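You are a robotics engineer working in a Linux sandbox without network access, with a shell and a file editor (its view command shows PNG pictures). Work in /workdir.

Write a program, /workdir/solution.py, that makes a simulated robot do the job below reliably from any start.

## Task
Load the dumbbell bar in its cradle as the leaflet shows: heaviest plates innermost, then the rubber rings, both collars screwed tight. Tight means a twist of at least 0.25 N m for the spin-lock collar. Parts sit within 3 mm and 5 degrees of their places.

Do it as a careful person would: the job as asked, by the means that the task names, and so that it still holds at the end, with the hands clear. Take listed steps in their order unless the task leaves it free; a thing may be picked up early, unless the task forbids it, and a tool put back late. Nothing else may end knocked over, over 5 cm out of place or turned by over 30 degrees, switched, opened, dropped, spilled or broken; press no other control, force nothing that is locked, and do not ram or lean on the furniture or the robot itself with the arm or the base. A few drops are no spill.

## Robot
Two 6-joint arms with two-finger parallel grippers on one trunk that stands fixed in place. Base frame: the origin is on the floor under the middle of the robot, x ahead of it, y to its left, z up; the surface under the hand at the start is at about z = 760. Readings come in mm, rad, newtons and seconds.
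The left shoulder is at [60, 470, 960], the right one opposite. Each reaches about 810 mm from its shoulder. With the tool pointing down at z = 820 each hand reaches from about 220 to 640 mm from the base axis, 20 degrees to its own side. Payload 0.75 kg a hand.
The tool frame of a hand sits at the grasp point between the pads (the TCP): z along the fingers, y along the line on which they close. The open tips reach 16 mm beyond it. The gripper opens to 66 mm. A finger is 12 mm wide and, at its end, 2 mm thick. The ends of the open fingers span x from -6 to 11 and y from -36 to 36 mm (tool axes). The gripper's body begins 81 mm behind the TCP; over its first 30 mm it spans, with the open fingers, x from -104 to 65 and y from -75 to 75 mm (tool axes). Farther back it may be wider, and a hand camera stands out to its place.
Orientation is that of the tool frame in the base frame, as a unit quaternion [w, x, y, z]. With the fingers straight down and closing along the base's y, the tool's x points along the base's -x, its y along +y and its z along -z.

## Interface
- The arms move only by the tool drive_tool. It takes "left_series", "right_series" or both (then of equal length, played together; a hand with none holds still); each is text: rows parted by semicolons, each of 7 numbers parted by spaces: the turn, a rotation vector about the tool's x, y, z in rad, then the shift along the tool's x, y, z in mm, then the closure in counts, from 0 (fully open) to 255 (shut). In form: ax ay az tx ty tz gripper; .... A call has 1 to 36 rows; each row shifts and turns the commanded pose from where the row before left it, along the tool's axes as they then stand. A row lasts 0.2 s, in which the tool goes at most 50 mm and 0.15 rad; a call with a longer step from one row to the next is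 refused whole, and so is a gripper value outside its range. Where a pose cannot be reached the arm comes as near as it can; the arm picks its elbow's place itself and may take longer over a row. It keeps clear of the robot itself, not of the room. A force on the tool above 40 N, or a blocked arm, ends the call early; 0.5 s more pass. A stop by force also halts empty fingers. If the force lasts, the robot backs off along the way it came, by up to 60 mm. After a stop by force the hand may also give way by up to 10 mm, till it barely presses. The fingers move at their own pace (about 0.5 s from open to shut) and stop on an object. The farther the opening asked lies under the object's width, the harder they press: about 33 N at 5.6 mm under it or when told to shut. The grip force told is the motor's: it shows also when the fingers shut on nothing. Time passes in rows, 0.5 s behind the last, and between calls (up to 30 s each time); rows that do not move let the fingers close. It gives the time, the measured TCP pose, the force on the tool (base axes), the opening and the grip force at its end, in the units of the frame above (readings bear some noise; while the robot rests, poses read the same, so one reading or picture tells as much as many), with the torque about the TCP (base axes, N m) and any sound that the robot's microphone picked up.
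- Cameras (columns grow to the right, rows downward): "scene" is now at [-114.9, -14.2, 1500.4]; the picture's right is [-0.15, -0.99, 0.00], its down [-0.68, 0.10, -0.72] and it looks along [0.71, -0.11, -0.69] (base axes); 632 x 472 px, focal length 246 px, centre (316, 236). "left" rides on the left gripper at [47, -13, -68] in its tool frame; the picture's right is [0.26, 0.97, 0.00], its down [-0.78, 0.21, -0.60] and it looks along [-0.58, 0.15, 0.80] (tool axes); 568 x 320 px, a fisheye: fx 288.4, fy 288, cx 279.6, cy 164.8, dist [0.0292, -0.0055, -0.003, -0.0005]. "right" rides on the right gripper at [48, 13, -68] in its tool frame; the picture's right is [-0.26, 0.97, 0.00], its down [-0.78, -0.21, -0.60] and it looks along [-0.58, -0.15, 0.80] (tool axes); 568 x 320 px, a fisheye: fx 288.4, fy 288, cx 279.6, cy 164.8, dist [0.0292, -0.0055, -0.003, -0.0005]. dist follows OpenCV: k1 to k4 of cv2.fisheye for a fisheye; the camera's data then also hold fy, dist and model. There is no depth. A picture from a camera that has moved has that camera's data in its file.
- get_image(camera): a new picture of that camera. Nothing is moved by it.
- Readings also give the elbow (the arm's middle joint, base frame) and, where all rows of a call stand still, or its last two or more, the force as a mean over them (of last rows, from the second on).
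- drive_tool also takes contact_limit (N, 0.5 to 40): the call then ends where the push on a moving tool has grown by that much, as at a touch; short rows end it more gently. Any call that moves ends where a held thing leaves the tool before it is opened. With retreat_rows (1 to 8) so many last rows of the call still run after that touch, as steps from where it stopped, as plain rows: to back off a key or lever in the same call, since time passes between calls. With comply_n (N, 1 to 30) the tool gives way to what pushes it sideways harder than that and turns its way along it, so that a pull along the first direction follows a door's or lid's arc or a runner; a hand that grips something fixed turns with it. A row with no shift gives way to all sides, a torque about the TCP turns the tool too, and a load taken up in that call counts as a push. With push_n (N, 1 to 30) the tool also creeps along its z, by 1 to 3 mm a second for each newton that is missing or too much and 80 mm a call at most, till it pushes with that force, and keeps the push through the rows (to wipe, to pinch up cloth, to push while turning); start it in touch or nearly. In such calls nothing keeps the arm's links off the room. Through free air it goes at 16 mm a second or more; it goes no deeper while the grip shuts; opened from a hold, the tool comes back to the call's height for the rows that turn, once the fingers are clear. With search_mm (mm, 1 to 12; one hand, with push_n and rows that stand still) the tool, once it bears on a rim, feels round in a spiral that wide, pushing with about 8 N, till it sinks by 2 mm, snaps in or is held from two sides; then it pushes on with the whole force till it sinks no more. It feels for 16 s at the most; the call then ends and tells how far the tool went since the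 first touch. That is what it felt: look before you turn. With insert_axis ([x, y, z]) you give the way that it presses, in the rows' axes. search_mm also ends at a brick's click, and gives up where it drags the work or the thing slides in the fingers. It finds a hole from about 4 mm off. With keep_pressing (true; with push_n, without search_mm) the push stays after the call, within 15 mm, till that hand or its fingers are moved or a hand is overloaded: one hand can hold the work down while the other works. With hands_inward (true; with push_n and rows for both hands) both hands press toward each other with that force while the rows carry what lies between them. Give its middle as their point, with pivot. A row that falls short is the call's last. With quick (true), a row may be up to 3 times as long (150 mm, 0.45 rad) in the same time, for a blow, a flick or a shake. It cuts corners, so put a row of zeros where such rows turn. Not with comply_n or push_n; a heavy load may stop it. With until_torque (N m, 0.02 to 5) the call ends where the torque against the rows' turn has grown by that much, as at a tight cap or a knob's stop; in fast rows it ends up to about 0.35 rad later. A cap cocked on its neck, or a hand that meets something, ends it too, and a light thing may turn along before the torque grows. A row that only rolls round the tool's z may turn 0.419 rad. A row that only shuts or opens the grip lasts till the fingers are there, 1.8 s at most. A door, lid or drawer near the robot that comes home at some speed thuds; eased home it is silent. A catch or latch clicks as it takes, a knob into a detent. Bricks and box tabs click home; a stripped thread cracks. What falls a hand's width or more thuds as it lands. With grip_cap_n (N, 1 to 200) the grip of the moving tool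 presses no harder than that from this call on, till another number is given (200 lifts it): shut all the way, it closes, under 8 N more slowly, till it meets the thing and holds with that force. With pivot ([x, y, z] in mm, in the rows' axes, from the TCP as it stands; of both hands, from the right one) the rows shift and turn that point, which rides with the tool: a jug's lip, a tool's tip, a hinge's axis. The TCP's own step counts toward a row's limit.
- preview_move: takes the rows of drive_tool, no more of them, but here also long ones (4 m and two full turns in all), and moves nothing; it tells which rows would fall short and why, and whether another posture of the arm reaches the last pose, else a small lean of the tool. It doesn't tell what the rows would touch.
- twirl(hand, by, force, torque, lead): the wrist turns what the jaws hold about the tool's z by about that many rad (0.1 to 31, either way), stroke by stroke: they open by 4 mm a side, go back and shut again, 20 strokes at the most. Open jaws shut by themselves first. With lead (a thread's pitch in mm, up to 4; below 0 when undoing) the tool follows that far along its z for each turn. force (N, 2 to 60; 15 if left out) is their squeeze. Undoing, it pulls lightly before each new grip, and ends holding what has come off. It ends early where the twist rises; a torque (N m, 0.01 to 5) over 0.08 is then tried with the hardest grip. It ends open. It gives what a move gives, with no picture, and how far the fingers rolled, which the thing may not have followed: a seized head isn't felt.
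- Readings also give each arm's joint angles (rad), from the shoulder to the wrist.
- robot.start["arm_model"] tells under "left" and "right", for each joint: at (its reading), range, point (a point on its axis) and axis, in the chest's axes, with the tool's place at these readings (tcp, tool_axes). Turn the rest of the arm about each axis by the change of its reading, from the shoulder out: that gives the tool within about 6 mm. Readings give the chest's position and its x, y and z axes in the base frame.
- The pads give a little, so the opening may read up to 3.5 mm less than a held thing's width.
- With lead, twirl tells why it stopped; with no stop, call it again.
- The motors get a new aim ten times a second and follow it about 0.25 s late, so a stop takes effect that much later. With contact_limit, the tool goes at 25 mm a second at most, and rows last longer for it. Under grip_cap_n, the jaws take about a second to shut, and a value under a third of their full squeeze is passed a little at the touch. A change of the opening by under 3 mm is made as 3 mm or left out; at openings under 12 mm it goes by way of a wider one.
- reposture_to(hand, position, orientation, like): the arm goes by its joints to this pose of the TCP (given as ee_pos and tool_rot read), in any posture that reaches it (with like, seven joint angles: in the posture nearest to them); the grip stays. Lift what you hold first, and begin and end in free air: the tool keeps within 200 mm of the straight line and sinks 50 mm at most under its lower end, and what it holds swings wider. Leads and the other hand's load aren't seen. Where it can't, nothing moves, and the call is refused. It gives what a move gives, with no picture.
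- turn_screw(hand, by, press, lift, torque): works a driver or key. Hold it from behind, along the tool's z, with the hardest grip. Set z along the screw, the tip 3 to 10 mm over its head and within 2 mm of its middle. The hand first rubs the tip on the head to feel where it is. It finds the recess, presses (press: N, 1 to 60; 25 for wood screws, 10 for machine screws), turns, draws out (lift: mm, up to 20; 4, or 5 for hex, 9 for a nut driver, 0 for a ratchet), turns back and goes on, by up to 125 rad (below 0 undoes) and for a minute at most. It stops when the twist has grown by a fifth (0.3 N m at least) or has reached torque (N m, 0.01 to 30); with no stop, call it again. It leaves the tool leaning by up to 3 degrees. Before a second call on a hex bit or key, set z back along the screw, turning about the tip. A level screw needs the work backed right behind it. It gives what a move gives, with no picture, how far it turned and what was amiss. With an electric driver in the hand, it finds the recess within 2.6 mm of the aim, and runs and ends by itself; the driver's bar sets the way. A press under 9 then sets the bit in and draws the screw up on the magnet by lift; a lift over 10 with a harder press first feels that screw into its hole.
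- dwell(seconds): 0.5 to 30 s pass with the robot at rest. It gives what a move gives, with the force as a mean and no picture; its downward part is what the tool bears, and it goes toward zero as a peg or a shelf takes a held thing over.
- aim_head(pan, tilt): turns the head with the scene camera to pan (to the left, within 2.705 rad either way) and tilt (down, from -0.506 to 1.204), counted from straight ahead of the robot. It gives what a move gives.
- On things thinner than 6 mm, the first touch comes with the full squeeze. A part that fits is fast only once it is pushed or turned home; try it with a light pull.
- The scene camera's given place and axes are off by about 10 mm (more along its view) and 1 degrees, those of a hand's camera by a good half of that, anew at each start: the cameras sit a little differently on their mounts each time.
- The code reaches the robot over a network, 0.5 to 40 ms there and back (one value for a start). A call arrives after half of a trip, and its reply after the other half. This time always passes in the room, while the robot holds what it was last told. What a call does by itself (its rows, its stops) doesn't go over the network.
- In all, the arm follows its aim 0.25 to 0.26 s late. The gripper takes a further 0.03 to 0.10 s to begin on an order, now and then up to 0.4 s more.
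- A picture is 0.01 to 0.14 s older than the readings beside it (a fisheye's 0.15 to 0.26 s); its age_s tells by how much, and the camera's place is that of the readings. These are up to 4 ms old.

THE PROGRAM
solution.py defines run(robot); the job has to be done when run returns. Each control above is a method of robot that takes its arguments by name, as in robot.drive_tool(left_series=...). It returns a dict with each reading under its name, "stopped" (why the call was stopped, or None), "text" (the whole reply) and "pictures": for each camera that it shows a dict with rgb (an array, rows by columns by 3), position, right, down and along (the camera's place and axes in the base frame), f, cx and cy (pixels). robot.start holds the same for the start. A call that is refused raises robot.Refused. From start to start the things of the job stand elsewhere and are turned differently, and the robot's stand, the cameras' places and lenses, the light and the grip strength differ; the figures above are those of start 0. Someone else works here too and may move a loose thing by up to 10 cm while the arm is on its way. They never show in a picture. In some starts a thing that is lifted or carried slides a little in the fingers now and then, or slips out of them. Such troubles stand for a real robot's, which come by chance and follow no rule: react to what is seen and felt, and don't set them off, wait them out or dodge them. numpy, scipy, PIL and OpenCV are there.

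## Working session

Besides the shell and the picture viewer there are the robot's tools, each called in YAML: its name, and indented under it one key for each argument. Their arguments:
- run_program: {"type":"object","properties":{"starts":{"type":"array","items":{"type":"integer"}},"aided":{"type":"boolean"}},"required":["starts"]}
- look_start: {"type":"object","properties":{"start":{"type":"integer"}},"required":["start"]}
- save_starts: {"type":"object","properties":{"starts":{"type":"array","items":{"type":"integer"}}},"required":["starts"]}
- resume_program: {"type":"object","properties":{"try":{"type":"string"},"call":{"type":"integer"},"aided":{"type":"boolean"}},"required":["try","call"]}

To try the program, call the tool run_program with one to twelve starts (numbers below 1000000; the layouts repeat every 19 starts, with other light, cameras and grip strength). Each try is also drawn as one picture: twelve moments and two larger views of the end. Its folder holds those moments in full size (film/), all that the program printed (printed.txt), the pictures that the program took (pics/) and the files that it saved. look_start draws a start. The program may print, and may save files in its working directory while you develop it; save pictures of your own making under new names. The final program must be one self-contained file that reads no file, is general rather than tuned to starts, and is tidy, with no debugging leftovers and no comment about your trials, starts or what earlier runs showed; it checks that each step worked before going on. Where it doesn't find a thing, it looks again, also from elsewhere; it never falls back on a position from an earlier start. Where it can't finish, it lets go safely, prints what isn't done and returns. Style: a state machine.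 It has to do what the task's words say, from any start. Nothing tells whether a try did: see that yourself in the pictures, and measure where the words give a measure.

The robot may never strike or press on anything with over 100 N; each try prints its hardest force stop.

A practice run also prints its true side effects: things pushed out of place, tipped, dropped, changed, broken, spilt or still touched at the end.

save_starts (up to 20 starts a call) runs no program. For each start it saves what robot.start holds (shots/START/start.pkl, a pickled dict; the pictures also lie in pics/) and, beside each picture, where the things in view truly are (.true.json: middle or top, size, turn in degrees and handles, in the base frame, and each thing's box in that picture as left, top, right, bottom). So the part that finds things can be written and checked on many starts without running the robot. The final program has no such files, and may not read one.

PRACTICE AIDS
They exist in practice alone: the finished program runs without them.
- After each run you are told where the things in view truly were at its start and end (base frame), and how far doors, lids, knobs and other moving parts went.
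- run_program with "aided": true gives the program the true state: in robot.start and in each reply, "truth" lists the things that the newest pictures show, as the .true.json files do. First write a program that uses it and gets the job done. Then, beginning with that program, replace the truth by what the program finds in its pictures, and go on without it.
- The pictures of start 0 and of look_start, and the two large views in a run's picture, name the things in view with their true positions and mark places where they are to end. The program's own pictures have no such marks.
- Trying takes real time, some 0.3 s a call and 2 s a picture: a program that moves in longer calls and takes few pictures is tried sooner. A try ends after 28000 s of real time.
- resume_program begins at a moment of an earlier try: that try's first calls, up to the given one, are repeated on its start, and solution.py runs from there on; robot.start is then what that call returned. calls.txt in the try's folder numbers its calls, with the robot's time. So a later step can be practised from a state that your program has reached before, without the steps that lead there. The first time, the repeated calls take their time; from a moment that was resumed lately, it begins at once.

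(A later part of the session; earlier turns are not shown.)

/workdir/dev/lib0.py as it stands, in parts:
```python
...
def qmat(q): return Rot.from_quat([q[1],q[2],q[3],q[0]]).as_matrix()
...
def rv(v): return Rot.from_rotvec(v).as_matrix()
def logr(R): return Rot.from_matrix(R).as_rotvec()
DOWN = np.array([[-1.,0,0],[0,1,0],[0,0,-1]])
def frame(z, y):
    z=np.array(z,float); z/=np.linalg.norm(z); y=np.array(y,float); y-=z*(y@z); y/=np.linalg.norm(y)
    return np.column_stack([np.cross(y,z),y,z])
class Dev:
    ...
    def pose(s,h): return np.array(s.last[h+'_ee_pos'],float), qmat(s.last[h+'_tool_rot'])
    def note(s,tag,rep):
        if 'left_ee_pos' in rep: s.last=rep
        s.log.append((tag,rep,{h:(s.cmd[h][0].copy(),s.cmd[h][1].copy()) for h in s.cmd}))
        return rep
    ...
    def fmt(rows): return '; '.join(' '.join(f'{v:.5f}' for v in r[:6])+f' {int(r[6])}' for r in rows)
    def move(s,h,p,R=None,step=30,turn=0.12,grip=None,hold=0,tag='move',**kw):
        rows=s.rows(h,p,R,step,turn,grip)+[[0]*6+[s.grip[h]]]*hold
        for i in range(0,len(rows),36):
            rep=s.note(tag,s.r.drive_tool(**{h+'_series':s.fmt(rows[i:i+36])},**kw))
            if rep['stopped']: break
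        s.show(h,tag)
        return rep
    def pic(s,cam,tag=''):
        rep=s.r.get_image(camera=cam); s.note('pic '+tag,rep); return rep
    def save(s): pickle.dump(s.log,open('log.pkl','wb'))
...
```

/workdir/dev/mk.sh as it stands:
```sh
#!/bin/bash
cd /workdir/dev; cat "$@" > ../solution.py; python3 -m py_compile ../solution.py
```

View /workdir/view/a.png

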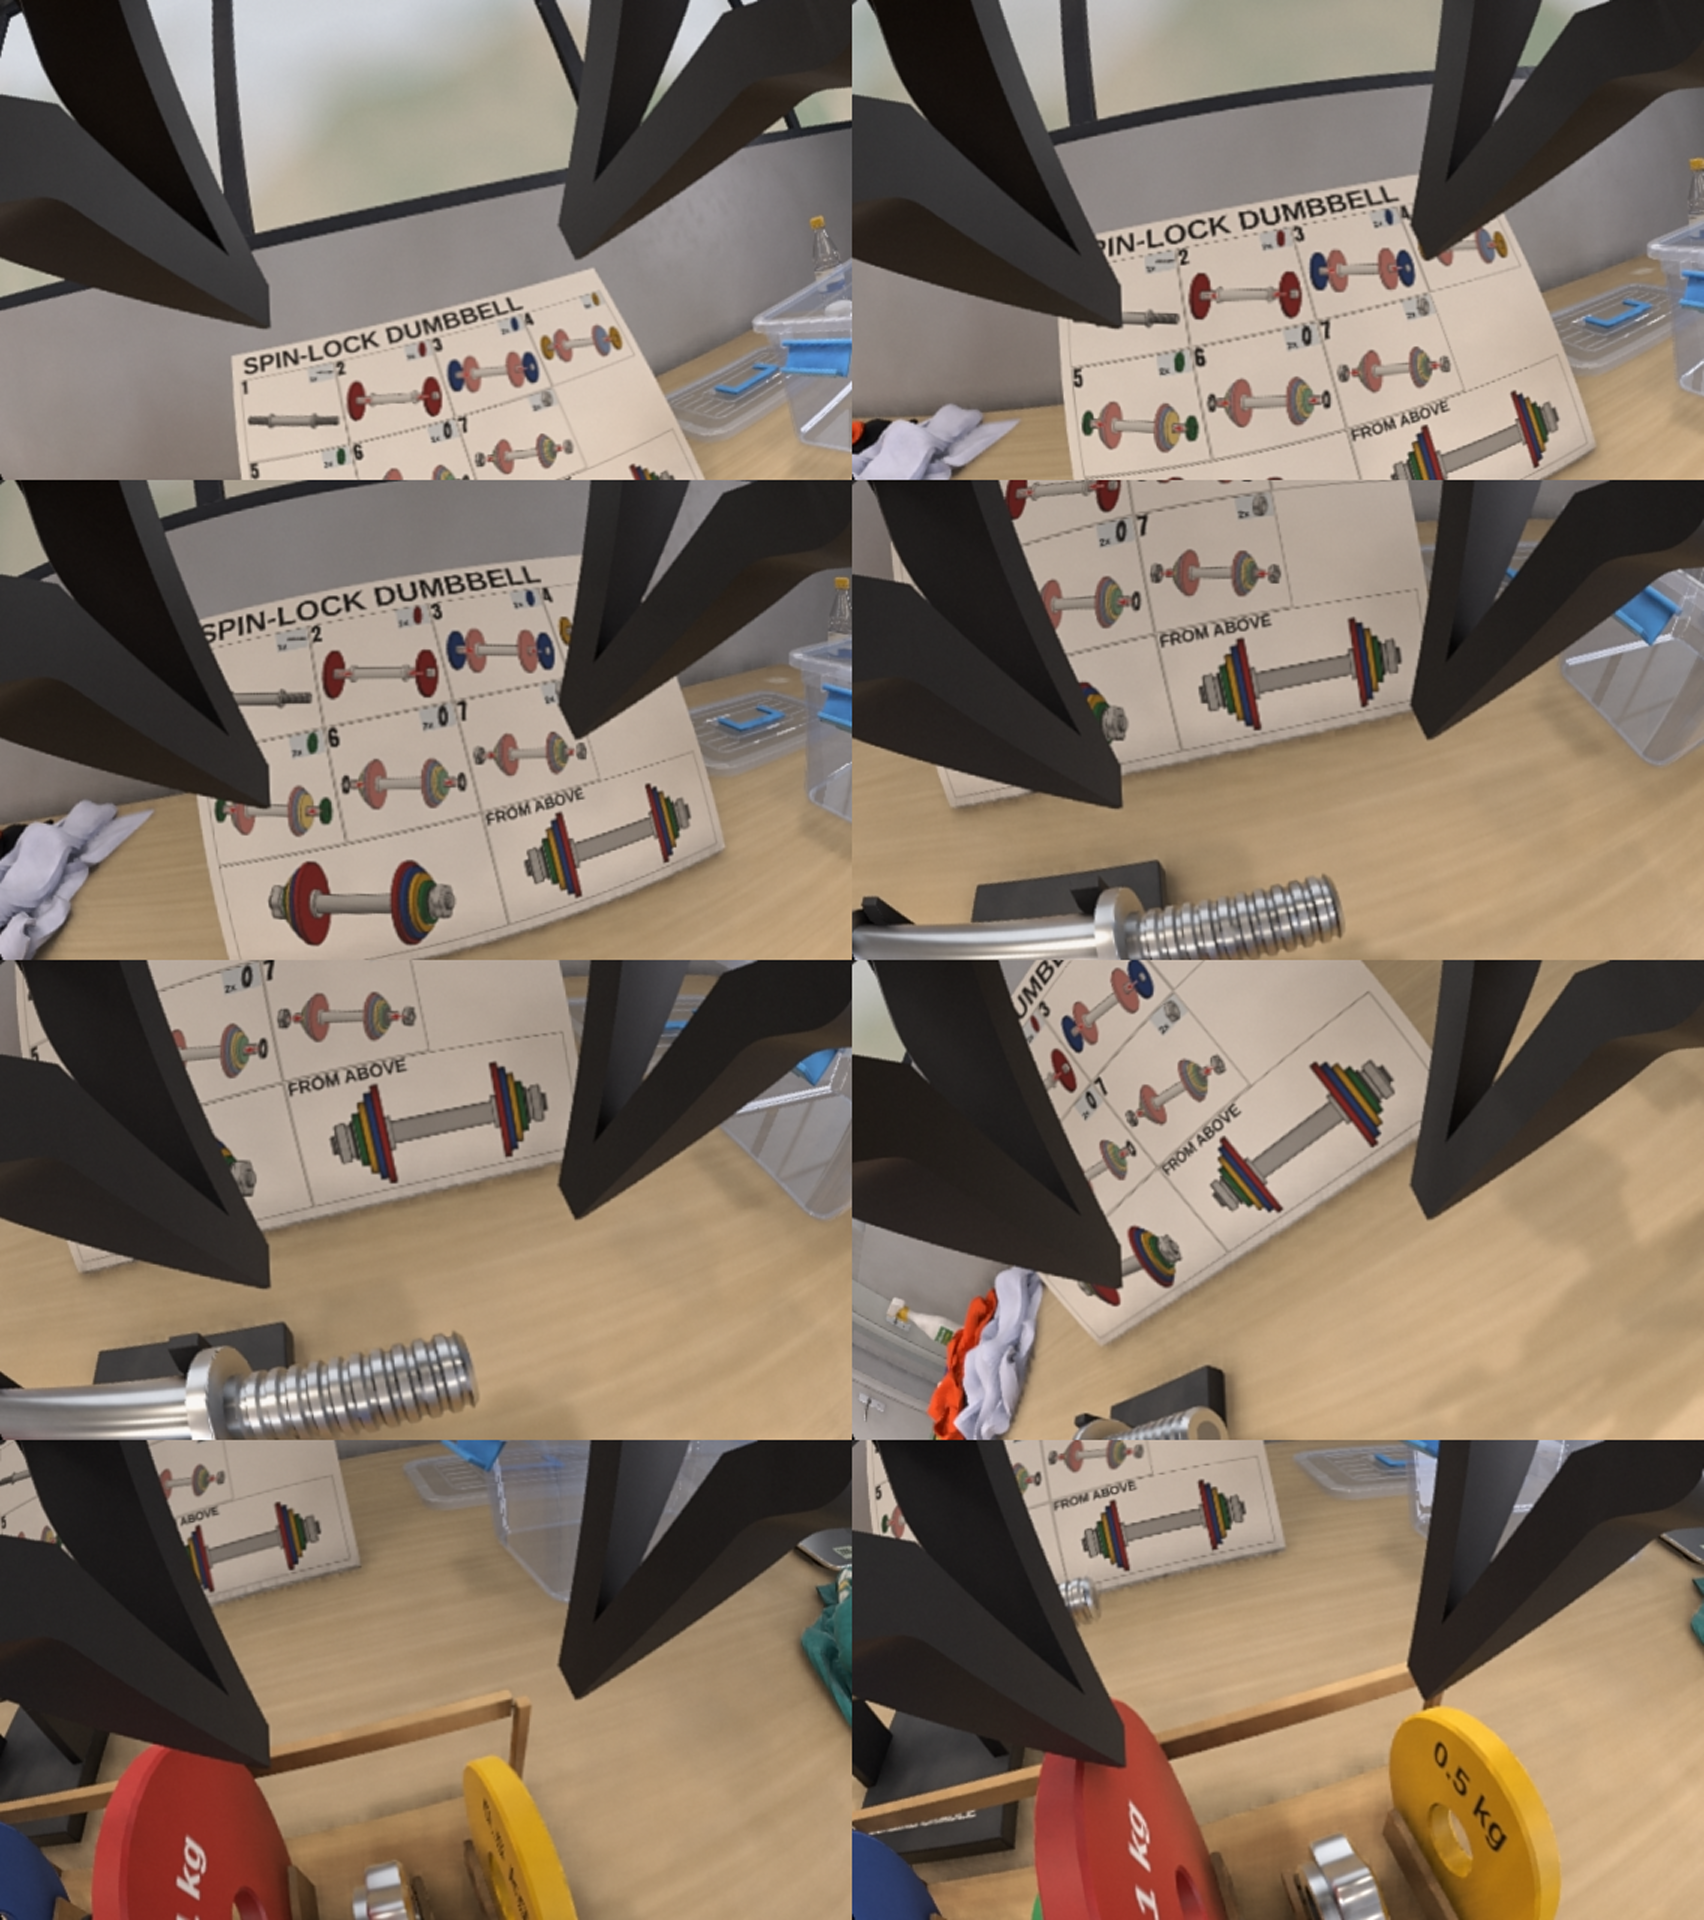

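```bash
cd /workdir
cd dev && cat > kin.py <<'EOF'
class Kin:
    def __init__(s, model, chest):
        s.q0=np.array(model['at']); s.rng=np.array(model['range']); s.pt=np.array(model['point'])+chest
        s.ax=np.array(model['axis']); s.tcp=np.array(model['tcp'])+chest
        s.R0=Rot.from_matrix(np.array(model['tool_axes']).T).as_matrix()
        s.j=[i for i in range(len(s.q0)) if np.linalg.norm(s.ax[i])>0.5]
        for i in s.j: s.ax[i]/=np.linalg.norm(s.ax[i])
    def fk(s,q,jac=False):
        R=np.eye(3); t=np.zeros(3); A=[]; P=[]
        for i in s.j:
            A.append(R@s.ax[i]); P.append(R@s.pt[i]+t)
            Ri=rv(s.ax[i]*(q[i]-s.q0[i])); t=R@(s.pt[i]-Ri@s.pt[i])+t; R=R@Ri
        p=R@s.tcp+t; R=R@s.R0
        if not jac: return p,R
        A=np.array(A); P=np.array(P)
        return p,R,np.vstack([np.cross(A,p-P).T,A.T]),P
    def ik(s,p,R,q):
        q=np.array(q,float)
        for _ in range(60):
            pc,Rc,J,_=s.fk(q,True)
            e=np.r_[(p-pc)/200,logr(R@Rc.T)]; J[:3]/=200
            if np.linalg.norm(e)<1e-4: return q,True
            d=J.T@np.linalg.solve(J@J.T+1e-4*np.eye(6),e)
            q[s.j]+=d*min(1,0.3/np.abs(d).max()); q=np.clip(q,s.rng[:,0],s.rng[:,1])
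        return q,False
def kins(start):
    c=np.array(start['chest position'])
    return {h:Kin(start['arm_model'][h],c) for h in ('left','right')}
def pitch(deg): return rv([0,-np.radians(deg),0])@DOWN
EOF
cat lib0.py kin.py > /tmp/t.py; cat >> /tmp/t.py <<'EOF'
st=pickle.load(open('/workdir/shots/0/start.pkl','rb')); K=kins(st)
L=pickle.load(open('/workdir/runs/003_start0/log.pkl','rb'))
for tag,r,c in L[:16]:
    if 'right_ee_pos' in r:
        p,R=K['right'].fk(r['right_joint angles']); print(p-r['right_ee_pos'], np.degrees(logr(R@qmat(r['right_tool_rot']).T)))
q0=st['right_joint angles']
for name,P in [('red pick',[355,-203,885]),('tip',[525,-140,900]),('home',[525,-55,900]),('11 home',[475,95,900]),('11 tip',[475,10,900]),('11 blue',[305,85,870]),('13 yellow',[305,-395,850])]:
  for a in (0,20,35,50,70):
    q,ok=K['right'].ik(np.array(P,float),pitch(a),q0); print(name,a,ok,q)
EOF
python3 /tmp/t.py
```

```text
[ 0.29  0.27 -0.26] [ 0.04  0.06 -0.05]
[ 0.29  0.27 -0.26] [ 0.04  0.06 -0.05]
[ 0.29  0.27 -0.26] [ 0.04  0.06 -0.05]
[0.33 0.02 0.04] [ 0.01 -0.08 -0.04]
[ 0.12 -0.16 -1.1 ] [-0.13  0.04 -0.02]
[ 0.15 -0.04 -0.3 ] [-0.07 -0.01 -0.01]
[0.04 0.16 0.63] [ 0.04 -0.05  0.07]
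[ 0.61 -0.48  0.05] [-0.05 -0.06 -0.06]
[0.29 0.32 0.21] [ 0.04 -0.   -0.03]
[ 0.01  0.08 -0.02] [-0.11  0.04 -0.03]
[ 0.17 -0.04 -0.31] [-0.03 -0.03 -0.02]
red pick 0 True [0.74 0.27 0.   1.82 0.   1.05 0.73]
red pick 20 True [ 0.87  0.16  0.    2.03 -0.39  0.76  1.12]
red pick 35 True [ 0.98  0.13  0.    2.17 -0.88  0.67  1.64]
red pick 50 True [ 1.08  0.18  0.    2.27 -1.38  0.76  2.19]
red pick 70 True [ 1.19  0.34  0.    2.35 -1.76  1.09  2.66]
tip 0 True [0.62 0.89 0.   0.7  0.   1.56 0.62]
tip 20 True [ 0.69  0.64  0.    1.2  -0.25  1.05  0.79]
tip 35 True [ 0.76  0.55  0.    1.44 -0.59  0.78  1.11]
tip 50 True [ 0.81  0.52  0.    1.62 -1.14  0.66  1.64]
tip 70 True [ 0.87  0.59  0.    1.75 -1.81  0.83  2.3 ]
home 0 False [0.73 1.19 0.   0.11 0.   1.83 0.73]
home 20 True [ 0.81  0.92  0.    0.68 -0.26  1.31  0.84]
home 35 True [ 0.87  0.77  0.    1.04 -0.55  0.99  1.1 ]
home 50 True [ 0.93  0.72  0.    1.25 -0.98  0.83  1.49]
home 70 True [ 0.98  0.76  0.    1.4  -1.58  0.9   2.06]
11 home 0 False [0.94 1.22 0.   0.03 0.   1.84 0.94]
11 home 20 False [ 1.02  1.22  0.    0.06 -0.27  1.63  0.97]
11 home 35 False [ 1.08  1.22  0.    0.09 -0.5   1.47  1.04]
11 home 50 False [ 1.14  1.13  0.    0.33 -0.8   1.26  1.24]
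11 home 70 False [ 1.19  1.22  0.    0.22 -1.2   1.21  1.43]
11 tip 0 False [0.86 1.21 0.   0.09 0.   1.84 0.86]
11 tip 20 True [ 0.95  1.14  0.    0.25 -0.28  1.55  0.92]
11 tip 35 True [ 1.01  0.88  0.    0.83 -0.56  1.14  1.17]
11 tip 50 True [ 1.07  0.83  0.    1.05 -0.93  0.99  1.5 ]
11 tip 70 True [ 1.13  0.86  0.    1.2  -1.44  1.03  1.95]
11 blue 0 False [1.15 1.11 0.   0.33 0.   1.68 1.15]
11 blue 20 True [ 1.26  0.99  0.    0.65 -0.34  1.41  1.3 ]
11 blue 35 True [ 1.34  0.93  0.    0.84 -0.62  1.28  1.49]
11 blue 50 True [ 1.41  0.94  0.    0.95 -0.92  1.25  1.71]
11 blue 70 True [ 1.47  1.02  0.    0.99 -1.29  1.33  1.96]
13 yellow 0 True [ 0.3  -0.05  0.    2.41  0.    0.78  0.3 ]
13 yellow 20 True [ 0.4  -0.21  0.    2.64 -0.34  0.41  0.7 ]
13 yellow 35 True [ 0.52 -0.24  0.    2.8  -1.47  0.29  1.91]
13 yellow 50 True [ 0.68 -0.1   0.    2.94 -2.23  0.66  2.82]
13 yellow 70 False [ 0.92  0.45  0.    3.   -2.28  1.41  3.05]
```

```bash
cd /workdir/runs/003_start0; python3 -c "
import pickle
L=pickle.load(open('log.pkl','rb'))
r=L[11][1]; print(L[11][0]); print(r['truth'][:30]); print({k:v for k,v in r['pictures']['right'].items() if k!='rgb'})
print(L[10][1].get('truth','none')[:1])
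" | cut -c1-2500
```

```text
pic bar
[{'name': 'change plate', 'centre': [348.0, 327.0, 815.0], 'size': [93.0, 93.0, 10.0], 'yaw': 88.0, 'tilt': 90, 'foot_top_z': [769.0, 862.0]}, {'name': 'change plate', 'centre': [348.0, 235.0, 833.0], 'size': [128.0, 128.0, 10.0], 'yaw': 87.0, 'tilt': 90, 'foot_top_z': [769.0, 897.0]}, {'name': 'rubber ring', 'centre': [349.0, 189.0, 794.0], 'size': [49.0, 49.0, 5.0], 'yaw': 88.0, 'tilt': 90, 'foot_top_z': [769.0, 818.0]}, {'name': 'change plate', 'centre': [349.0, 143.0, 803.0], 'size': [68.0, 68.0, 10.0], 'yaw': 88.0, 'tilt': 90, 'foot_top_z': [769.0, 837.0]}, {'name': 'change plate', 'centre': [349.0, 97.0, 825.0], 'size': [113.0, 113.0, 10.0], 'yaw': 87.0, 'tilt': 90, 'foot_top_z': [769.0, 882.0]}, {'name': 'change plate', 'centre': [355.0, -65.0, 825.0], 'size': [113.0, 113.0, 10.0], 'yaw': 172.0, 'tilt': 90, 'foot_top_z': [769.0, 882.0]}, {'name': 'rubber ring', 'centre': [355.0, -111.0, 794.0], 'size': [49.0, 49.0, 5.0], 'yaw': 172.0, 'tilt': 90, 'foot_top_z': [769.0, 818.0]}, {'name': 'change plate', 'centre': [355.0, -157.0, 803.0], 'size': [68.0, 68.0, 10.0], 'yaw': 172.0, 'tilt': 90, 'foot_top_z': [769.0, 837.0]}, {'name': 'change plate', 'centre': [355.0, -203.0, 833.0], 'size': [128.0, 128.0, 10.0], 'yaw': 170.0, 'tilt': 90, 'foot_top_z': [769.0, 897.0]}, {'name': 'change plate', 'centre': [355.0, -295.0, 815.0], 'size': [93.0, 93.0, 10.0], 'yaw': 172.0, 'tilt': 90, 'foot_top_z': [769.0, 862.0]}, {'name': 'spin-lock collar', 'centre': [348.0, 281.0, 796.0], 'size': [55.0, 51.0, 20.0], 'yaw': -89.0, 'tilt': 90, 'foot_top_z': [769.0, 824.0]}, {'name': 'spin-lock collar', 'centre': [355.0, -249.0, 796.0], 'size': [55.0, 51.0, 20.0], 'yaw': -91.0, 'tilt': 90, 'foot_top_z': [769.0, 824.0]}, {'name': 'dumbbell bar', 'centre':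 [525.0, 20.0, 850.0], 'size': [296.0, 43.0, 43.0], 'yaw': -90.0, 'tilt': 0, 'foot_top_z': [828.0, 871.0]}, {'name': 'loading cradle', 'centre': [525.0, 20.0, 812.0], 'size': [132.0, 160.0, 104.0], 'yaw': -90.0, 'tilt': 0, 'foot_top_z': [760.0, 864.0]}, {'name': 'plate holder', 'centre': [358.0, -180.0, 797.0], 'size': [290.0, 141.0, 75.0], 'yaw': -90.0, 'tilt': 0, 'foot_top_z': [760.0, 835.0]}, {'name': 'dumbbell leaflet', 'centre': [788.0, -64.0, 893.0], 'size': [420.0, 193.0, 265.0], 'yaw': -89.0, 'tilt': 0, 'foot_top_z': [760.0, 1025.0]}]
{'position': array([ 470.3, -110.7, 1004.4]), 'right': array([0.2561, 0.9659, 0.0394]), 'down': array([ 0.6508, -0.2024,  0.7318]), 'along': array([ 0.7147, -0.1617, -0.6804]), 'f': 288.4, 'cx': 279.6, 'cy': 164.8, 'fy': 288.0, 'dist': array([ 0.0292, -0.0055, -0.003 , -0.0005]), 'model': 'fisheye', 'age_s': 0.235}
[{'name': 'change plate', 'centre': [348.0, 327.0, 815.0], 'size': [93.0, 93.0, 10.0], 'yaw': 88.0, 'tilt': 90, 'foot_top_z': [769.0, 862.0]}]
```

```bash
cd /workdir/dev && cat >> kin.py <<'EOF'
def near(rep,name,size=None,side=None,yref=20):
    c=[t for t in rep['truth'] if t['name']==name and (size is None or abs(t['size'][0]-size)<2) and (side is None or (t['centre'][1]-yref)*side>0)]
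    return c[0] if c else None
def tr(rep,*a,**k):
    t=near(rep,*a,**k); return None if t is None else (t['centre'],t['yaw'],t['tilt'])
def resync(d,h): d.cmd[h]=d.pose(h)
EOF
cat > e2.py <<'EOF'
def run(robot):
    d=Dev(robot); h='right'
    try:
        C=np.array(near(robot.start,'change plate',128,-1)['centre'])
        R=pitch(35)
        d.move('left',[330,200,1100],pitch(20))
        d.move(h,C+[0,0,170],pitch(0),hold=2); d.pic(h,'over0')
        d.move(h,C+[0,0,170],pitch(15),hold=2); d.pic(h,'over15')
        d.move(h,C+[0,0,120],pitch(15),hold=2); d.pic(h,'over15')
        d.move(h,C+[-30,0,110],R,hold=2,grip=90); d.pic(h,'over35')
        d.move(h,C+[-8,0,50],R,step=12,hold=2); d.pic(h,'around')
        d.move(h,d.cmd[h][0],R,grip=255,hold=4); r=d.pic(h,'gripped'); print(tr(r,'change plate',128,-1))
        d.move(h,d.cmd[h][0]+[0,0,30],R,step=10,hold=3); r=d.pic(h,'lift'); print(tr(r,'change plate',128,-1))
        d.move(h,d.cmd[h][0]+[0,0,70],R,step=15,hold=3); r=d.pic(h,'lift'); print(tr(r,'change plate',128,-1)); print(d.last['text'])
        d.move(h,[517,-165,985],R,step=20,hold=3); r=d.pic(h,'carry'); print(tr(r,'change plate',128,-1))
        d.move(h,[517,-165,910],R,step=15,hold=3); r=d.pic(h,'pre'); print(tr(r,'change plate',128,-1))
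        d.move(h,[517,-150,910],R,step=15,hold=3); r=d.pic(h,'pre'); print(tr(r,'change plate',128,-1))
        for dz in (2,2,2,-2,-2,-2,-2):
            d.move(h,d.cmd[h][0]+[0,0,dz],R,hold=2); print(tr(d.pic('scene'),'change plate',128,-1))
        # observer
        d.move('left',[400,60,1000],frame([0.5,-0.45,-0.75],[0.6,0.8,0]),hold=2); d.pic('left','obs')
        d.move('left',[430,0,960],frame([0.2,-0.35,-0.9],[0.8,0.6,0]),hold=2); d.pic('left','obs'); print(d.last['text'])
        d.pic('scene')
    finally: d.save()
EOF
./mk.sh lib0.py kin.py e2.py
cat > sheet.py <<'EOF'
#!/usr/bin/env python3
"""sheet.py RUN_DIR cam cols scale [first last] -> view/a.png"""
import sys,glob,cv2,numpy as np,os
run,cam,cols,sc=sys.argv[1],sys.argv[2],int(sys.argv[3]),float(sys.argv[4])
run=glob.glob(f'/workdir/runs/{run}*')[0]
f=sorted(x for c in cam.split(',') for x in glob.glob(f'{run}/pics/*_{c}.png'))
if len(sys.argv)>5:
    if ',' in sys.argv[5] or len(sys.argv)==6: sel=[int(a) for a in sys.argv[5].split(',')]; f=[x for x in f if int(os.path.basename(x).split('_')[0]) in sel]
    else: f=f[int(sys.argv[5]):int(sys.argv[6])]
ims=[]
for x in f:
    im=cv2.imread(x)
    if 'scene' not in x: im=im[::-1,::-1].copy()
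    else: im=im[80:400,32:600].copy()
    im=cv2.resize(im,None,fx=sc,fy=sc,interpolation=cv2.INTER_CUBIC if sc>1 else cv2.INTER_AREA)
    cv2.putText(im,os.path.basename(x)[:-4],(4,14),0,0.5,(0,255,255),1); ims.append(im)
while len(ims)%cols: ims.append(np.zeros_like(ims[0]))
cv2.imwrite('/workdir/view/a.png',np.vstack([np.hstack(ims[i:i+cols]) for i in range(0,len(ims),cols)]))
print(len(f))
EOF
chmod +x sheet.py
```

```text
(no output)
```

run_program:
  starts: [0]
  aided: true

```text
start 0: the program ran to its end; ended at 34 s after 42 calls; force stops 0; side effects: db red right is still touched; picture: runs/004_start0/film.png
truly, at the start (base frame, mm): change plate middle [348.0, 327.0, 815.0], turned 88.0 degrees; change plate middle [348.0, 235.0, 833.0], turned 87.0 degrees; rubber ring middle [349.0, 189.0, 794.0], turned 88.0 degrees; change plate middle [349.0, 143.0, 803.0], turned 88.0 degrees; change plate middle [349.0, 97.0, 825.0], turned 87.0 degrees; change plate middle [355.0, -65.0, 825.0], turned 172.0 degrees; rubber ring middle [355.0, -111.0, 794.0], turned 172.0 degrees; change plate middle [355.0, -157.0, 803.0], turned 172.0 degrees; change plate middle [355.0, -203.0, 833.0], turned 170.0 degrees; change plate middle [355.0, -295.0, 815.0], turned 172.0 degrees; spin-lock collar middle [348.0, 281.0, 796.0], turned -89.0 degrees; spin-lock collar middle [355.0, -249.0, 796.0], turned -91.0 degrees; plate holder middle [358.0, -180.0, 797.0], turned -90.0 degrees; dumbbell bar middle [525.0, 20.0, 850.0], turned -90.0 degrees; plate holder middle [352.0, 212.0, 797.0], turned -90.0 degrees; loading cradle middle [525.0, 20.0, 812.0], turned -90.0 degrees
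truly, at the end (base frame, mm): change plate middle [348.0, 327.0, 815.0], turned 88.0 degrees; change plate middle [348.0, 235.0, 833.0], turned 87.0 degrees; rubber ring middle [349.0, 189.0, 794.0], turned 88.0 degrees; change plate middle [349.0, 143.0, 803.0], turned 88.0 degrees; change plate middle [349.0, 97.0, 825.0], turned 87.0 degrees; change plate middle [355.0, -68.0, 826.0], turned 172.0 degrees; rubber ring middle [355.0, -114.0, 794.0], turned -177.0 degrees; change plate middle [355.0, -160.0, 804.0], turned 179.0 degrees; change plate middle [520.0, -155.0, 841.0], turned 156.0 degrees; change plate middle [355.0, -298.0, 816.0], turned 179.0 degrees; spin-lock collar middle [348.0, 281.0, 796.0], turned -89.0 degrees; spin-lock collar middle [354.0, -252.0, 796.0], turned -90.0 degrees; dumbbell bar middle [525.0, 20.0, 850.0], turned -90.0 degrees; plate holder middle [357.0, -183.0, 797.0], turned -90.0 degrees; loading cradle middle [525.0, 20.0, 812.0], turned -90.0 degrees; table box left latch middle [637.0, -377.0, 879.0], turned to 148.0 degrees (shut 0.0, open 150.0)
truly, parts that move: table box left latch turns from 0 (shut) to 150 (open) degrees: 148 at the start, 148 to 148 on the way, 148 at the end
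3, -9.5] M=[0.04, -0.07, 0.15] w=10.1 gf=33.6 stop=None
([518.0, -156.0, 841.0], 165.0, 90)
move           t=23.8 r p=[ 510.4 -153.9  898.4] dp=[ -6.6  -3.9 -15.6] dr=[-0.91  2.01 -0.53] F=[-6.7, -6.1, -9.9] M=[0.05, -0.02, 0.15] w=10.1 gf=33.2 stop=None
([518.0, -156.0, 842.0], 168.0, 90)
move           t=25.0 r p=[ 510.3 -154.   898.4] dp=[ -6.7  -4.  -17.6] dr=[-0.98  2.12 -0.31] F=[-6.1, -4.9, -9.9] M=[0.08, -0.02, 0.12] w=10.1 gf=33.3 stop=None
([518.0, -156.0, 842.0], 170.0, 90)
move           t=26.1 r p=[ 510.4 -153.8  898.6] dp=[ -6.6  -3.8 -15.4] dr=[-0.95  2.12 -0.42] F=[-5.9, -4.5, -9.8] M=[0.02, 0.04, 0.03] w=10.1 gf=32.6 stop=None
([518.0, -156.0, 842.0], 170.0, 90)
move           t=27.2 r p=[ 510.7 -153.5  898.6] dp=[ -6.3  -3.5 -13.4] dr=[-0.81  2.01 -0.49] F=[-3.9, -2.5, -7.3] M=[-0.12, 0.24, -0.12] w=10.1 gf=32.9 stop=None
([518.0, -156.0, 842.0], 165.0, 91)
move           t=28.4 r p=[ 510.9 -153.1  898.8] dp=[ -6.1  -3.1 -11.2] dr=[-0.77  2.01 -0.6 ] F=[-3.6, -2.9, -7.3] M=[-0.06, 0.24, -0.15] w=10.1 gf=33.2 stop=None
([519.0, -155.0, 842.0], 162.0, 91)
move           t=29.6 r p=[ 511.8 -152.3  898. ] dp=[ -5.2  -2.3 -10. ] dr=[-0.41  1.76 -0.61] F=[-0.7, -1.3, -5.9] M=[-0.07, 0.23, -0.11] w=10.1 gf=32.8 stop=None
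([520.0, -154.0, 842.0], 152.0, 91)
move           t=31.9 l p=[ 399.3   59.9 1004. ] dp=[-0.7 -0.1  4. ] dr=[-0.17 -0.16  0.01] F=[-0.4, 1.1, 1.8] M=[0.11, 0.1, 0.05] w=65.9 gf=0.1 stop=None
move           t=33.6 l p=[428.4   1.2 960.2] dp=[-1.6  1.2  0.2] dr=[ 0.29  0.03 -0.09] F=[-6.3, 8.5, -2.2] M=[-0.05, -0.15, 0.03] w=65.9 gf=0.1 stop=None
time_s: 33.6
left_ee_pos: [428.4, 1.2, 960.2]
left_tool_rot: [0.173, 0.443, 0.872, -0.113]
left_ft_force: [-6.3, 8.5, -2.2]
left_mean force: [-6.09, 7.05, -1.82]
left_moment: [-0.05, -0.15, 0.03]
left_grip_width: 65.9
left_gripper_force: 0.1
left_joint angles: [0.883, 0.599, 0.0, 1.079, 0.075, 1.054, -0.082]
left_elbow: [198.2, 302.1, 1174.1]
right_ee_pos: [511.5, -152.8, 897.0]
right_tool_rot: [0.286, 0.004, 0.958, -0.006]
right_ft_force: [-1.5, -0.6, -7.6]
right_mean force: [-1.58, -1.57, -7.06]
right_moment: [-0.06, 0.18, -0.13]
right_grip_width: 10.1
right_gripper_force: 32.8
right_joint angles: [0.752, 0.508, 0.0, 1.508, -0.578, 0.778, 1.107]
right_elbow: [204.9, -335.1, 1193.0]
left joints allow a turn about the tool's z of: [2.967, -3.142]
chest position: [0.2, 0.1, 960.0]
chest axes: [[1.0, 0.0, -0.0002], [0.0, 1.0, 0.0001], [0.0002, -0.0001, 1.0]]
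head pan, tilt: [-0.152, 0.763]
```

```bash
cd /workdir/runs/004_start0; head -22 printed.txt | cut -c1-220; ../../dev/sheet.py 004 right,left 3 1.1 2 20
```

```text
move           t=1.2 l p=[ 330.7  199.4 1097.3] dp=[ 0.7 -0.6 -2.7] dr=[0.43 0.89 0.19] F=[4.1, -5.4, 3.1] M=[0.0, 0.12, 0.0] w=65.9 gf=0.0 stop=None
move           t=2.9 r p=[ 356.3 -201.9  998.9] dp=[ 1.3  1.1 -4.1] dr=[-0.34  0.57 -0.23] F=[4.8, 4.7, 0.8] M=[-0.13, 0.03, -0.03] w=65.9 gf=0.1 stop=None
move           t=4.4 r p=[ 356.4 -202.2 1000. ] dp=[ 1.4  0.8 -3. ] dr=[-0.33  0.52 -0.16] F=[5.7, 5.0, 2.0] M=[-0.14, 0.12, -0.03] w=65.9 gf=0.0 stop=None
move           t=5.8 r p=[ 355.4 -202.   958.6] dp=[0.4 1.  5.6] dr=[ 0.73 -0.17 -0.25] F=[0.7, 0.8, 3.3] M=[-0.11, 0.21, -0.01] w=65.9 gf=0.1 stop=None
move           t=7.3 r p=[ 326.1 -203.1  941.2] dp=[ 1.1 -0.1 -1.8] dr=[-0.26  0.2  -0.32] F=[3.3, 7.1, -0.2] M=[-0.05, 0.1, -0.11] w=42.8 gf=0.1 stop=None
move           t=9.4 r p=[ 347.4 -199.8  888.9] dp=[0.4 3.2 5.9] dr=[ 0.72 -0.53 -0.01] F=[-0.6, 1.3, 3.0] M=[-0.1, 0.05, -0.16] w=42.8 gf=0.1 stop=None
move           t=11.2 r p=[ 347.4 -200.2  888.5] dp=[0.4 2.8 5.5] dr=[ 0.19 -0.53  0.54] F=[-1.6, 2.1, 7.5] M=[-0.42, 0.16, -0.19] w=10.1 gf=33.3 stop=None
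([355.0, -203.0, 833.0], 90.0, 90)
move           t=12.9 r p=[ 339.5 -203.6  896.7] dp=[ -7.5  -0.6 -16.3] dr=[-1.09  1.65  0.02] F=[1.8, 4.1, -16.4] M=[0.46, 0.07, 0.32] w=10.1 gf=32.7 stop=None
([348.0, -206.0, 841.0], 49.0, 91)
move           t=15.1 r p=[ 342.1 -207.7  963.7] dp=[ -4.9  -4.7 -19.3] dr=[-2.    2.01 -0.51] F=[1.2, 2.3, -15.4] M=[0.13, -0.06, 0.11] w=10.1 gf=32.6 stop=None
([347.0, -211.0, 906.0], -159.0, 89)
time_s: 15.1
left_ee_pos: [330.4, 200.0, 1096.9]
left_tool_rot: [0.169, 0.0, 0.986, 0.004]
left_ft_force: [2.0, -3.9, 2.6]
left_mean force: [2.72, -3.56, 1.53]
left_moment: [0.05, 0.11, 0.05]
left_grip_width: 65.9
left_gripper_force: 0.1
left_joint angles: [0.927, -0.063, 0.0, 1.56, -0.278, 1.449, 0.934]
left_elbow: [84.1, 438.0, 1262.9]
13
```

View /workdir/view/a.png

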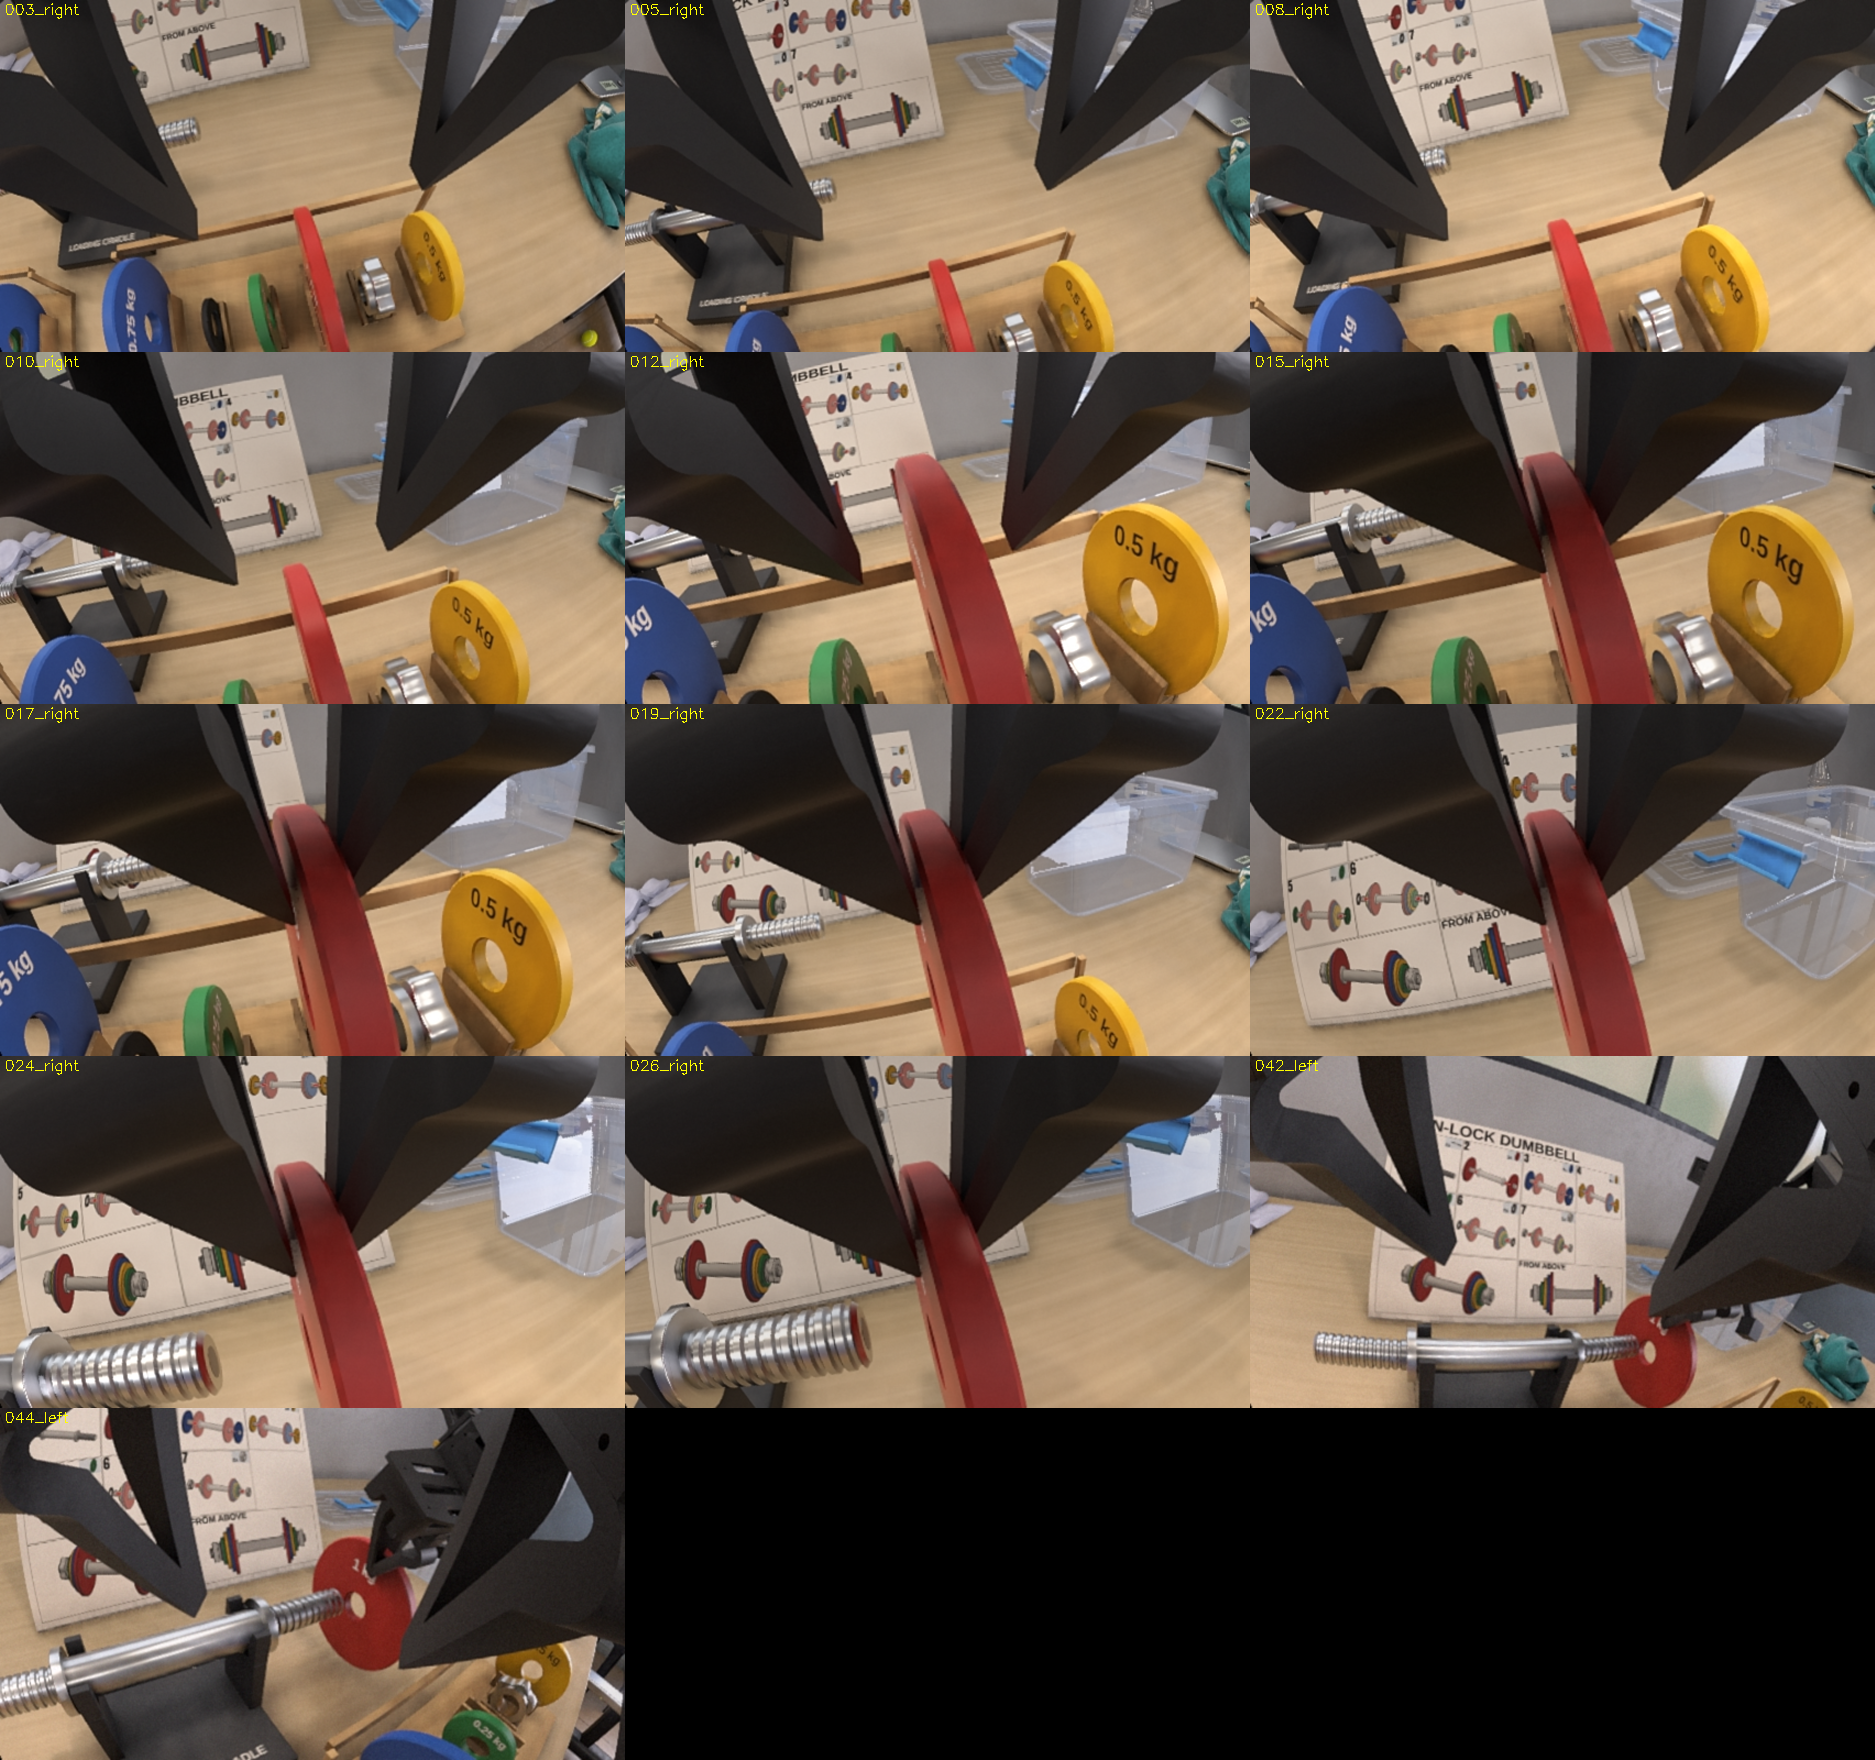

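```bash
cd /workdir/dev; cat lib0.py kin.py > /tmp/t.py; cat >> /tmp/t.py <<'EOF'
st=pickle.load(open('/workdir/shots/0/start.pkl','rb')); K=kins(st)
L=pickle.load(open('/workdir/runs/004_start0/log.pkl','rb'))
h='right'; k=K[h]; prev=None
X=[];Y=[]
for tag,r,c in L:
    if h+'_ee_pos' in r:
        q=np.array(r[h+'_joint angles']); qc,ok=k.ik(*c[h],q)
        p,R,J,_=k.fk(q,True); J[:3]/=1000
        F=r.get(h+'_mean force',r[h+'_ft_force'])
        tau=J.T@np.r_[F,r[h+'_moment']]
        e=(qc-q)[k.j]*1000
        print('dq',np.round((q-prev)[k.j]*1000) if prev is not None else '','e',np.round(e),'tau',tau); prev=q
        X.append(e);Y.append(tau)
X=np.array(X);Y=np.array(Y)
for j in range(6): print(j,np.polyfit(X[:,j]/1000,-Y[:,j],1))
EOF
python3 /tmp/t.py
```

```text
dq  e [ 1. -2.  1. -1.  0. -0.] tau [-0.3  -0.01 -0.01 -0.13 -0.1   0.03]
dq [-173. -129.  368.    4. -241. -167.] e [  0. -17.   8.  -1.  -4.  -2.] tau [-0.01 -0.04 -2.28 -0.06 -1.53  0.03]
dq [  94. -119.  171. -206. -226.  153.] e [  3. -13.   8.  -3.  -5.   1.] tau [ 0.2  -0.09 -2.3  -0.15 -1.39 -0.01]
dq [   0.   25.  117.  -12. -159.   39.] e [ 3.  9.  6. -8. -4.  1.] tau [-0.08 -0.97 -1.1  -0.09 -0.13 -0.02]
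dq [ 225.  -89.  281. -514. -191.  577.] e [ 4. -9.  4. -1. -2. -1.] tau [ 0.67  0.24 -1.82 -0.14 -1.11  0.06]
dq [ -52.  141.   37. -155. -172.  163.] e [-5. 10.  8. -2. -4. -0.] tau [ 0.22 -1.18 -1.36 -0.18 -0.13  0.07]
dq [ -2.   0.   2.   0.   0. -13.] e [-3. 10.  6. -2. -4. 13.] tau [ 0.42 -2.15 -1.55 -0.31  0.29 -0.09]
dq [  9. -26. -16. 100.  56. -94.] e [-12. -32. -14. -11.   9. -13.] tau [ 1.12  5.85  2.84  1.08 -1.57 -0.02]
dq [ -11. -122. -113.  146.  192. -222.] e [ -1. -30. -23. -10.  -0.  -8.] tau [ 0.18  5.64  4.32  1.18 -0.22 -0.02]
dq [-270.  417. -604.  152.    3. -389.] e [ -1.  -7. -29. -11.  -1.  -5.] tau [-0.68  5.73  6.56  0.92  2.46 -0.1 ]
dq [   0.   83.  103.  -91. -171.  142.] e [ -1.  -6.  -3. -21. -12.   3.] tau [-0.1   3.58  2.2   0.5   0.41  0.03]
dq [ 24.  34. -34.   0.  23.  10.] e [ -1.  -9. -22. -17.  -5.   1.] tau [-0.93  5.49  6.22  0.99  2.21 -0.  ]
dq [ 0.  0. -5.  0.  5. -2.] e [ -1. -12. -19. -14.  -5.  -1.] tau [-0.88  5.72  6.24  0.86  2.16 -0.1 ]
dq [ 0.  0. -3.  2.  5. -3.] e [ -1. -14. -19. -13.  -6.  -2.] tau [-0.75  6.02  6.28  0.94  2.07 -0.1 ]
dq [ 0.  0. -2.  2.  2. -4.] e [ -1. -17. -19. -12.  -3.  -3.] tau [-0.32  6.07  5.78  0.99  1.68 -0.06]
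dq [0. 0. 0. 0. 0. 0.] e [ -1. -14. -17. -15.  -8.   2.] tau [-0.4   5.95  5.9   1.03  1.89 -0.01]
dq [ 0.  1.  0.  0. -2.  2.] e [ -1. -13. -14. -18. -10.   4.] tau [-0.46  4.78  4.3   0.81  1.42  0.03]
dq [ 0.  0. -2.  0. -2.  2.] e [ -1. -10. -10. -21. -13.   6.] tau [-0.37  4.64  4.38  0.9   1.49  0.09]
dq [ 0.  2.  0. -4. -7.  9.] e [ -1.  -9.  -7. -20. -10.   1.] tau [-0.15  4.13  3.31  0.72  0.93  0.05]
dq [0. 0. 2. 0. 0. 0.] e [ -1.  -9.  -9. -20. -10.   1.] tau [0.   4.01 3.04 0.7  0.78 0.05]
dq [0. 2. 0. 0. 0. 0.] e [ -1. -11.  -9. -20. -10.   1.] tau [-0.34  4.17  3.29  0.68  0.92  0.07]
0 [65.49  0.2 ]
1 [183.08  -1.44]
2 [260.78  -0.46]
3 [51.95  0.06]
4 [111.88  -0.03]
5 [-2.07 -0.  ]
```

```bash
cd /workdir/dev && cat >> kin.py <<'EOF'
def path_rows(d,h,poses,grip=None):
    out=[]
    for p,R in poses: out+=d.rows(h,p,R,n=1,grip=grip)
    return out
def play(d,h,poses,tag='play',hold=0,**kw):
    rows=path_rows(d,h,poses)+[[0]*6+[d.grip[h]]]*hold
    return d.note(tag,d.r.drive_tool(**{h+'_series':d.fmt(rows)},**kw))
def jerr(d,K,h):
    k=K[h]; q=np.array(d.last[h+'_joint angles']); qc,ok=k.ik(*d.cmd[h],q); q2,_=k.ik(*d.pose(h),q)
    return np.round((qc-q2)[k.j]*1000,1)
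EOF
cat > e3.py <<'EOF'
def run(robot):
    d=Dev(robot); h='right'; K=kins(robot.start); k=K[h]
    rng=np.random.default_rng(0)
    try:
      R=pitch(35)
      for load in (0,1):
        if load:
            C=np.array(near(robot.start,'change plate',128,-1)['centre'])
            d.move(h,[517,-200,1000],R)
            d.move(h,C+[-30,0,110],R,hold=2,grip=90)
            d.move(h,C+[-8,0,46],R,step=12,hold=2)
            d.move(h,d.cmd[h][0],R,grip=255,hold=4)
            d.move(h,d.cmd[h][0]+[0,0,110],R,step=15,hold=3)
        d.move(h,[517,-200,1000],R); d.move(h,[517,-190,920],R)
        q0,_=k.ik(np.array([517,-190,920.]),R,d.last[h+'_joint angles'])
        print('--- steps, load',load)
        for s in (1,-1,1,-1):
            q=q0.copy(); q[k.j]+=s*0.03*np.array([1,-1,1,1,1,1])
            p0,R0=d.cmd[h]; p1,R1=k.fk(q)
            rows=d.rows(h,p1,R1,n=4); d.note('s',robot.drive_tool(right_series=d.fmt(rows))); a=jerr(d,K,h)
            play(d,h,[],hold=5); print(s,a,jerr(d,K,h))
        for name,amps in [('fast',[1,-.85,.7,-.55,.4,-.25,.1,0]),('slow',[1,1,-.8,-.8,.6,.6,-.45,-.45,.3,.3,-.15,-.15,0])]:
            print('--- dither',name,'load',load)
            for i in range(5):
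                P=np.array([517,-190,920.])+rng.uniform(-4,4,3); qc,_=k.ik(P,R,q0)
                A=np.zeros(7); A[k.j]=np.array([8,-20,18,12,12,8])*1e-3
                play(d,h,[k.fk(qc+a*A) for a in amps]); print(jerr(d,K,h),d.pose(h)[0]-d.cmd[h][0])
    finally: d.save()
EOF
./mk.sh lib0.py kin.py e3.py
```

```text
(no output)
```

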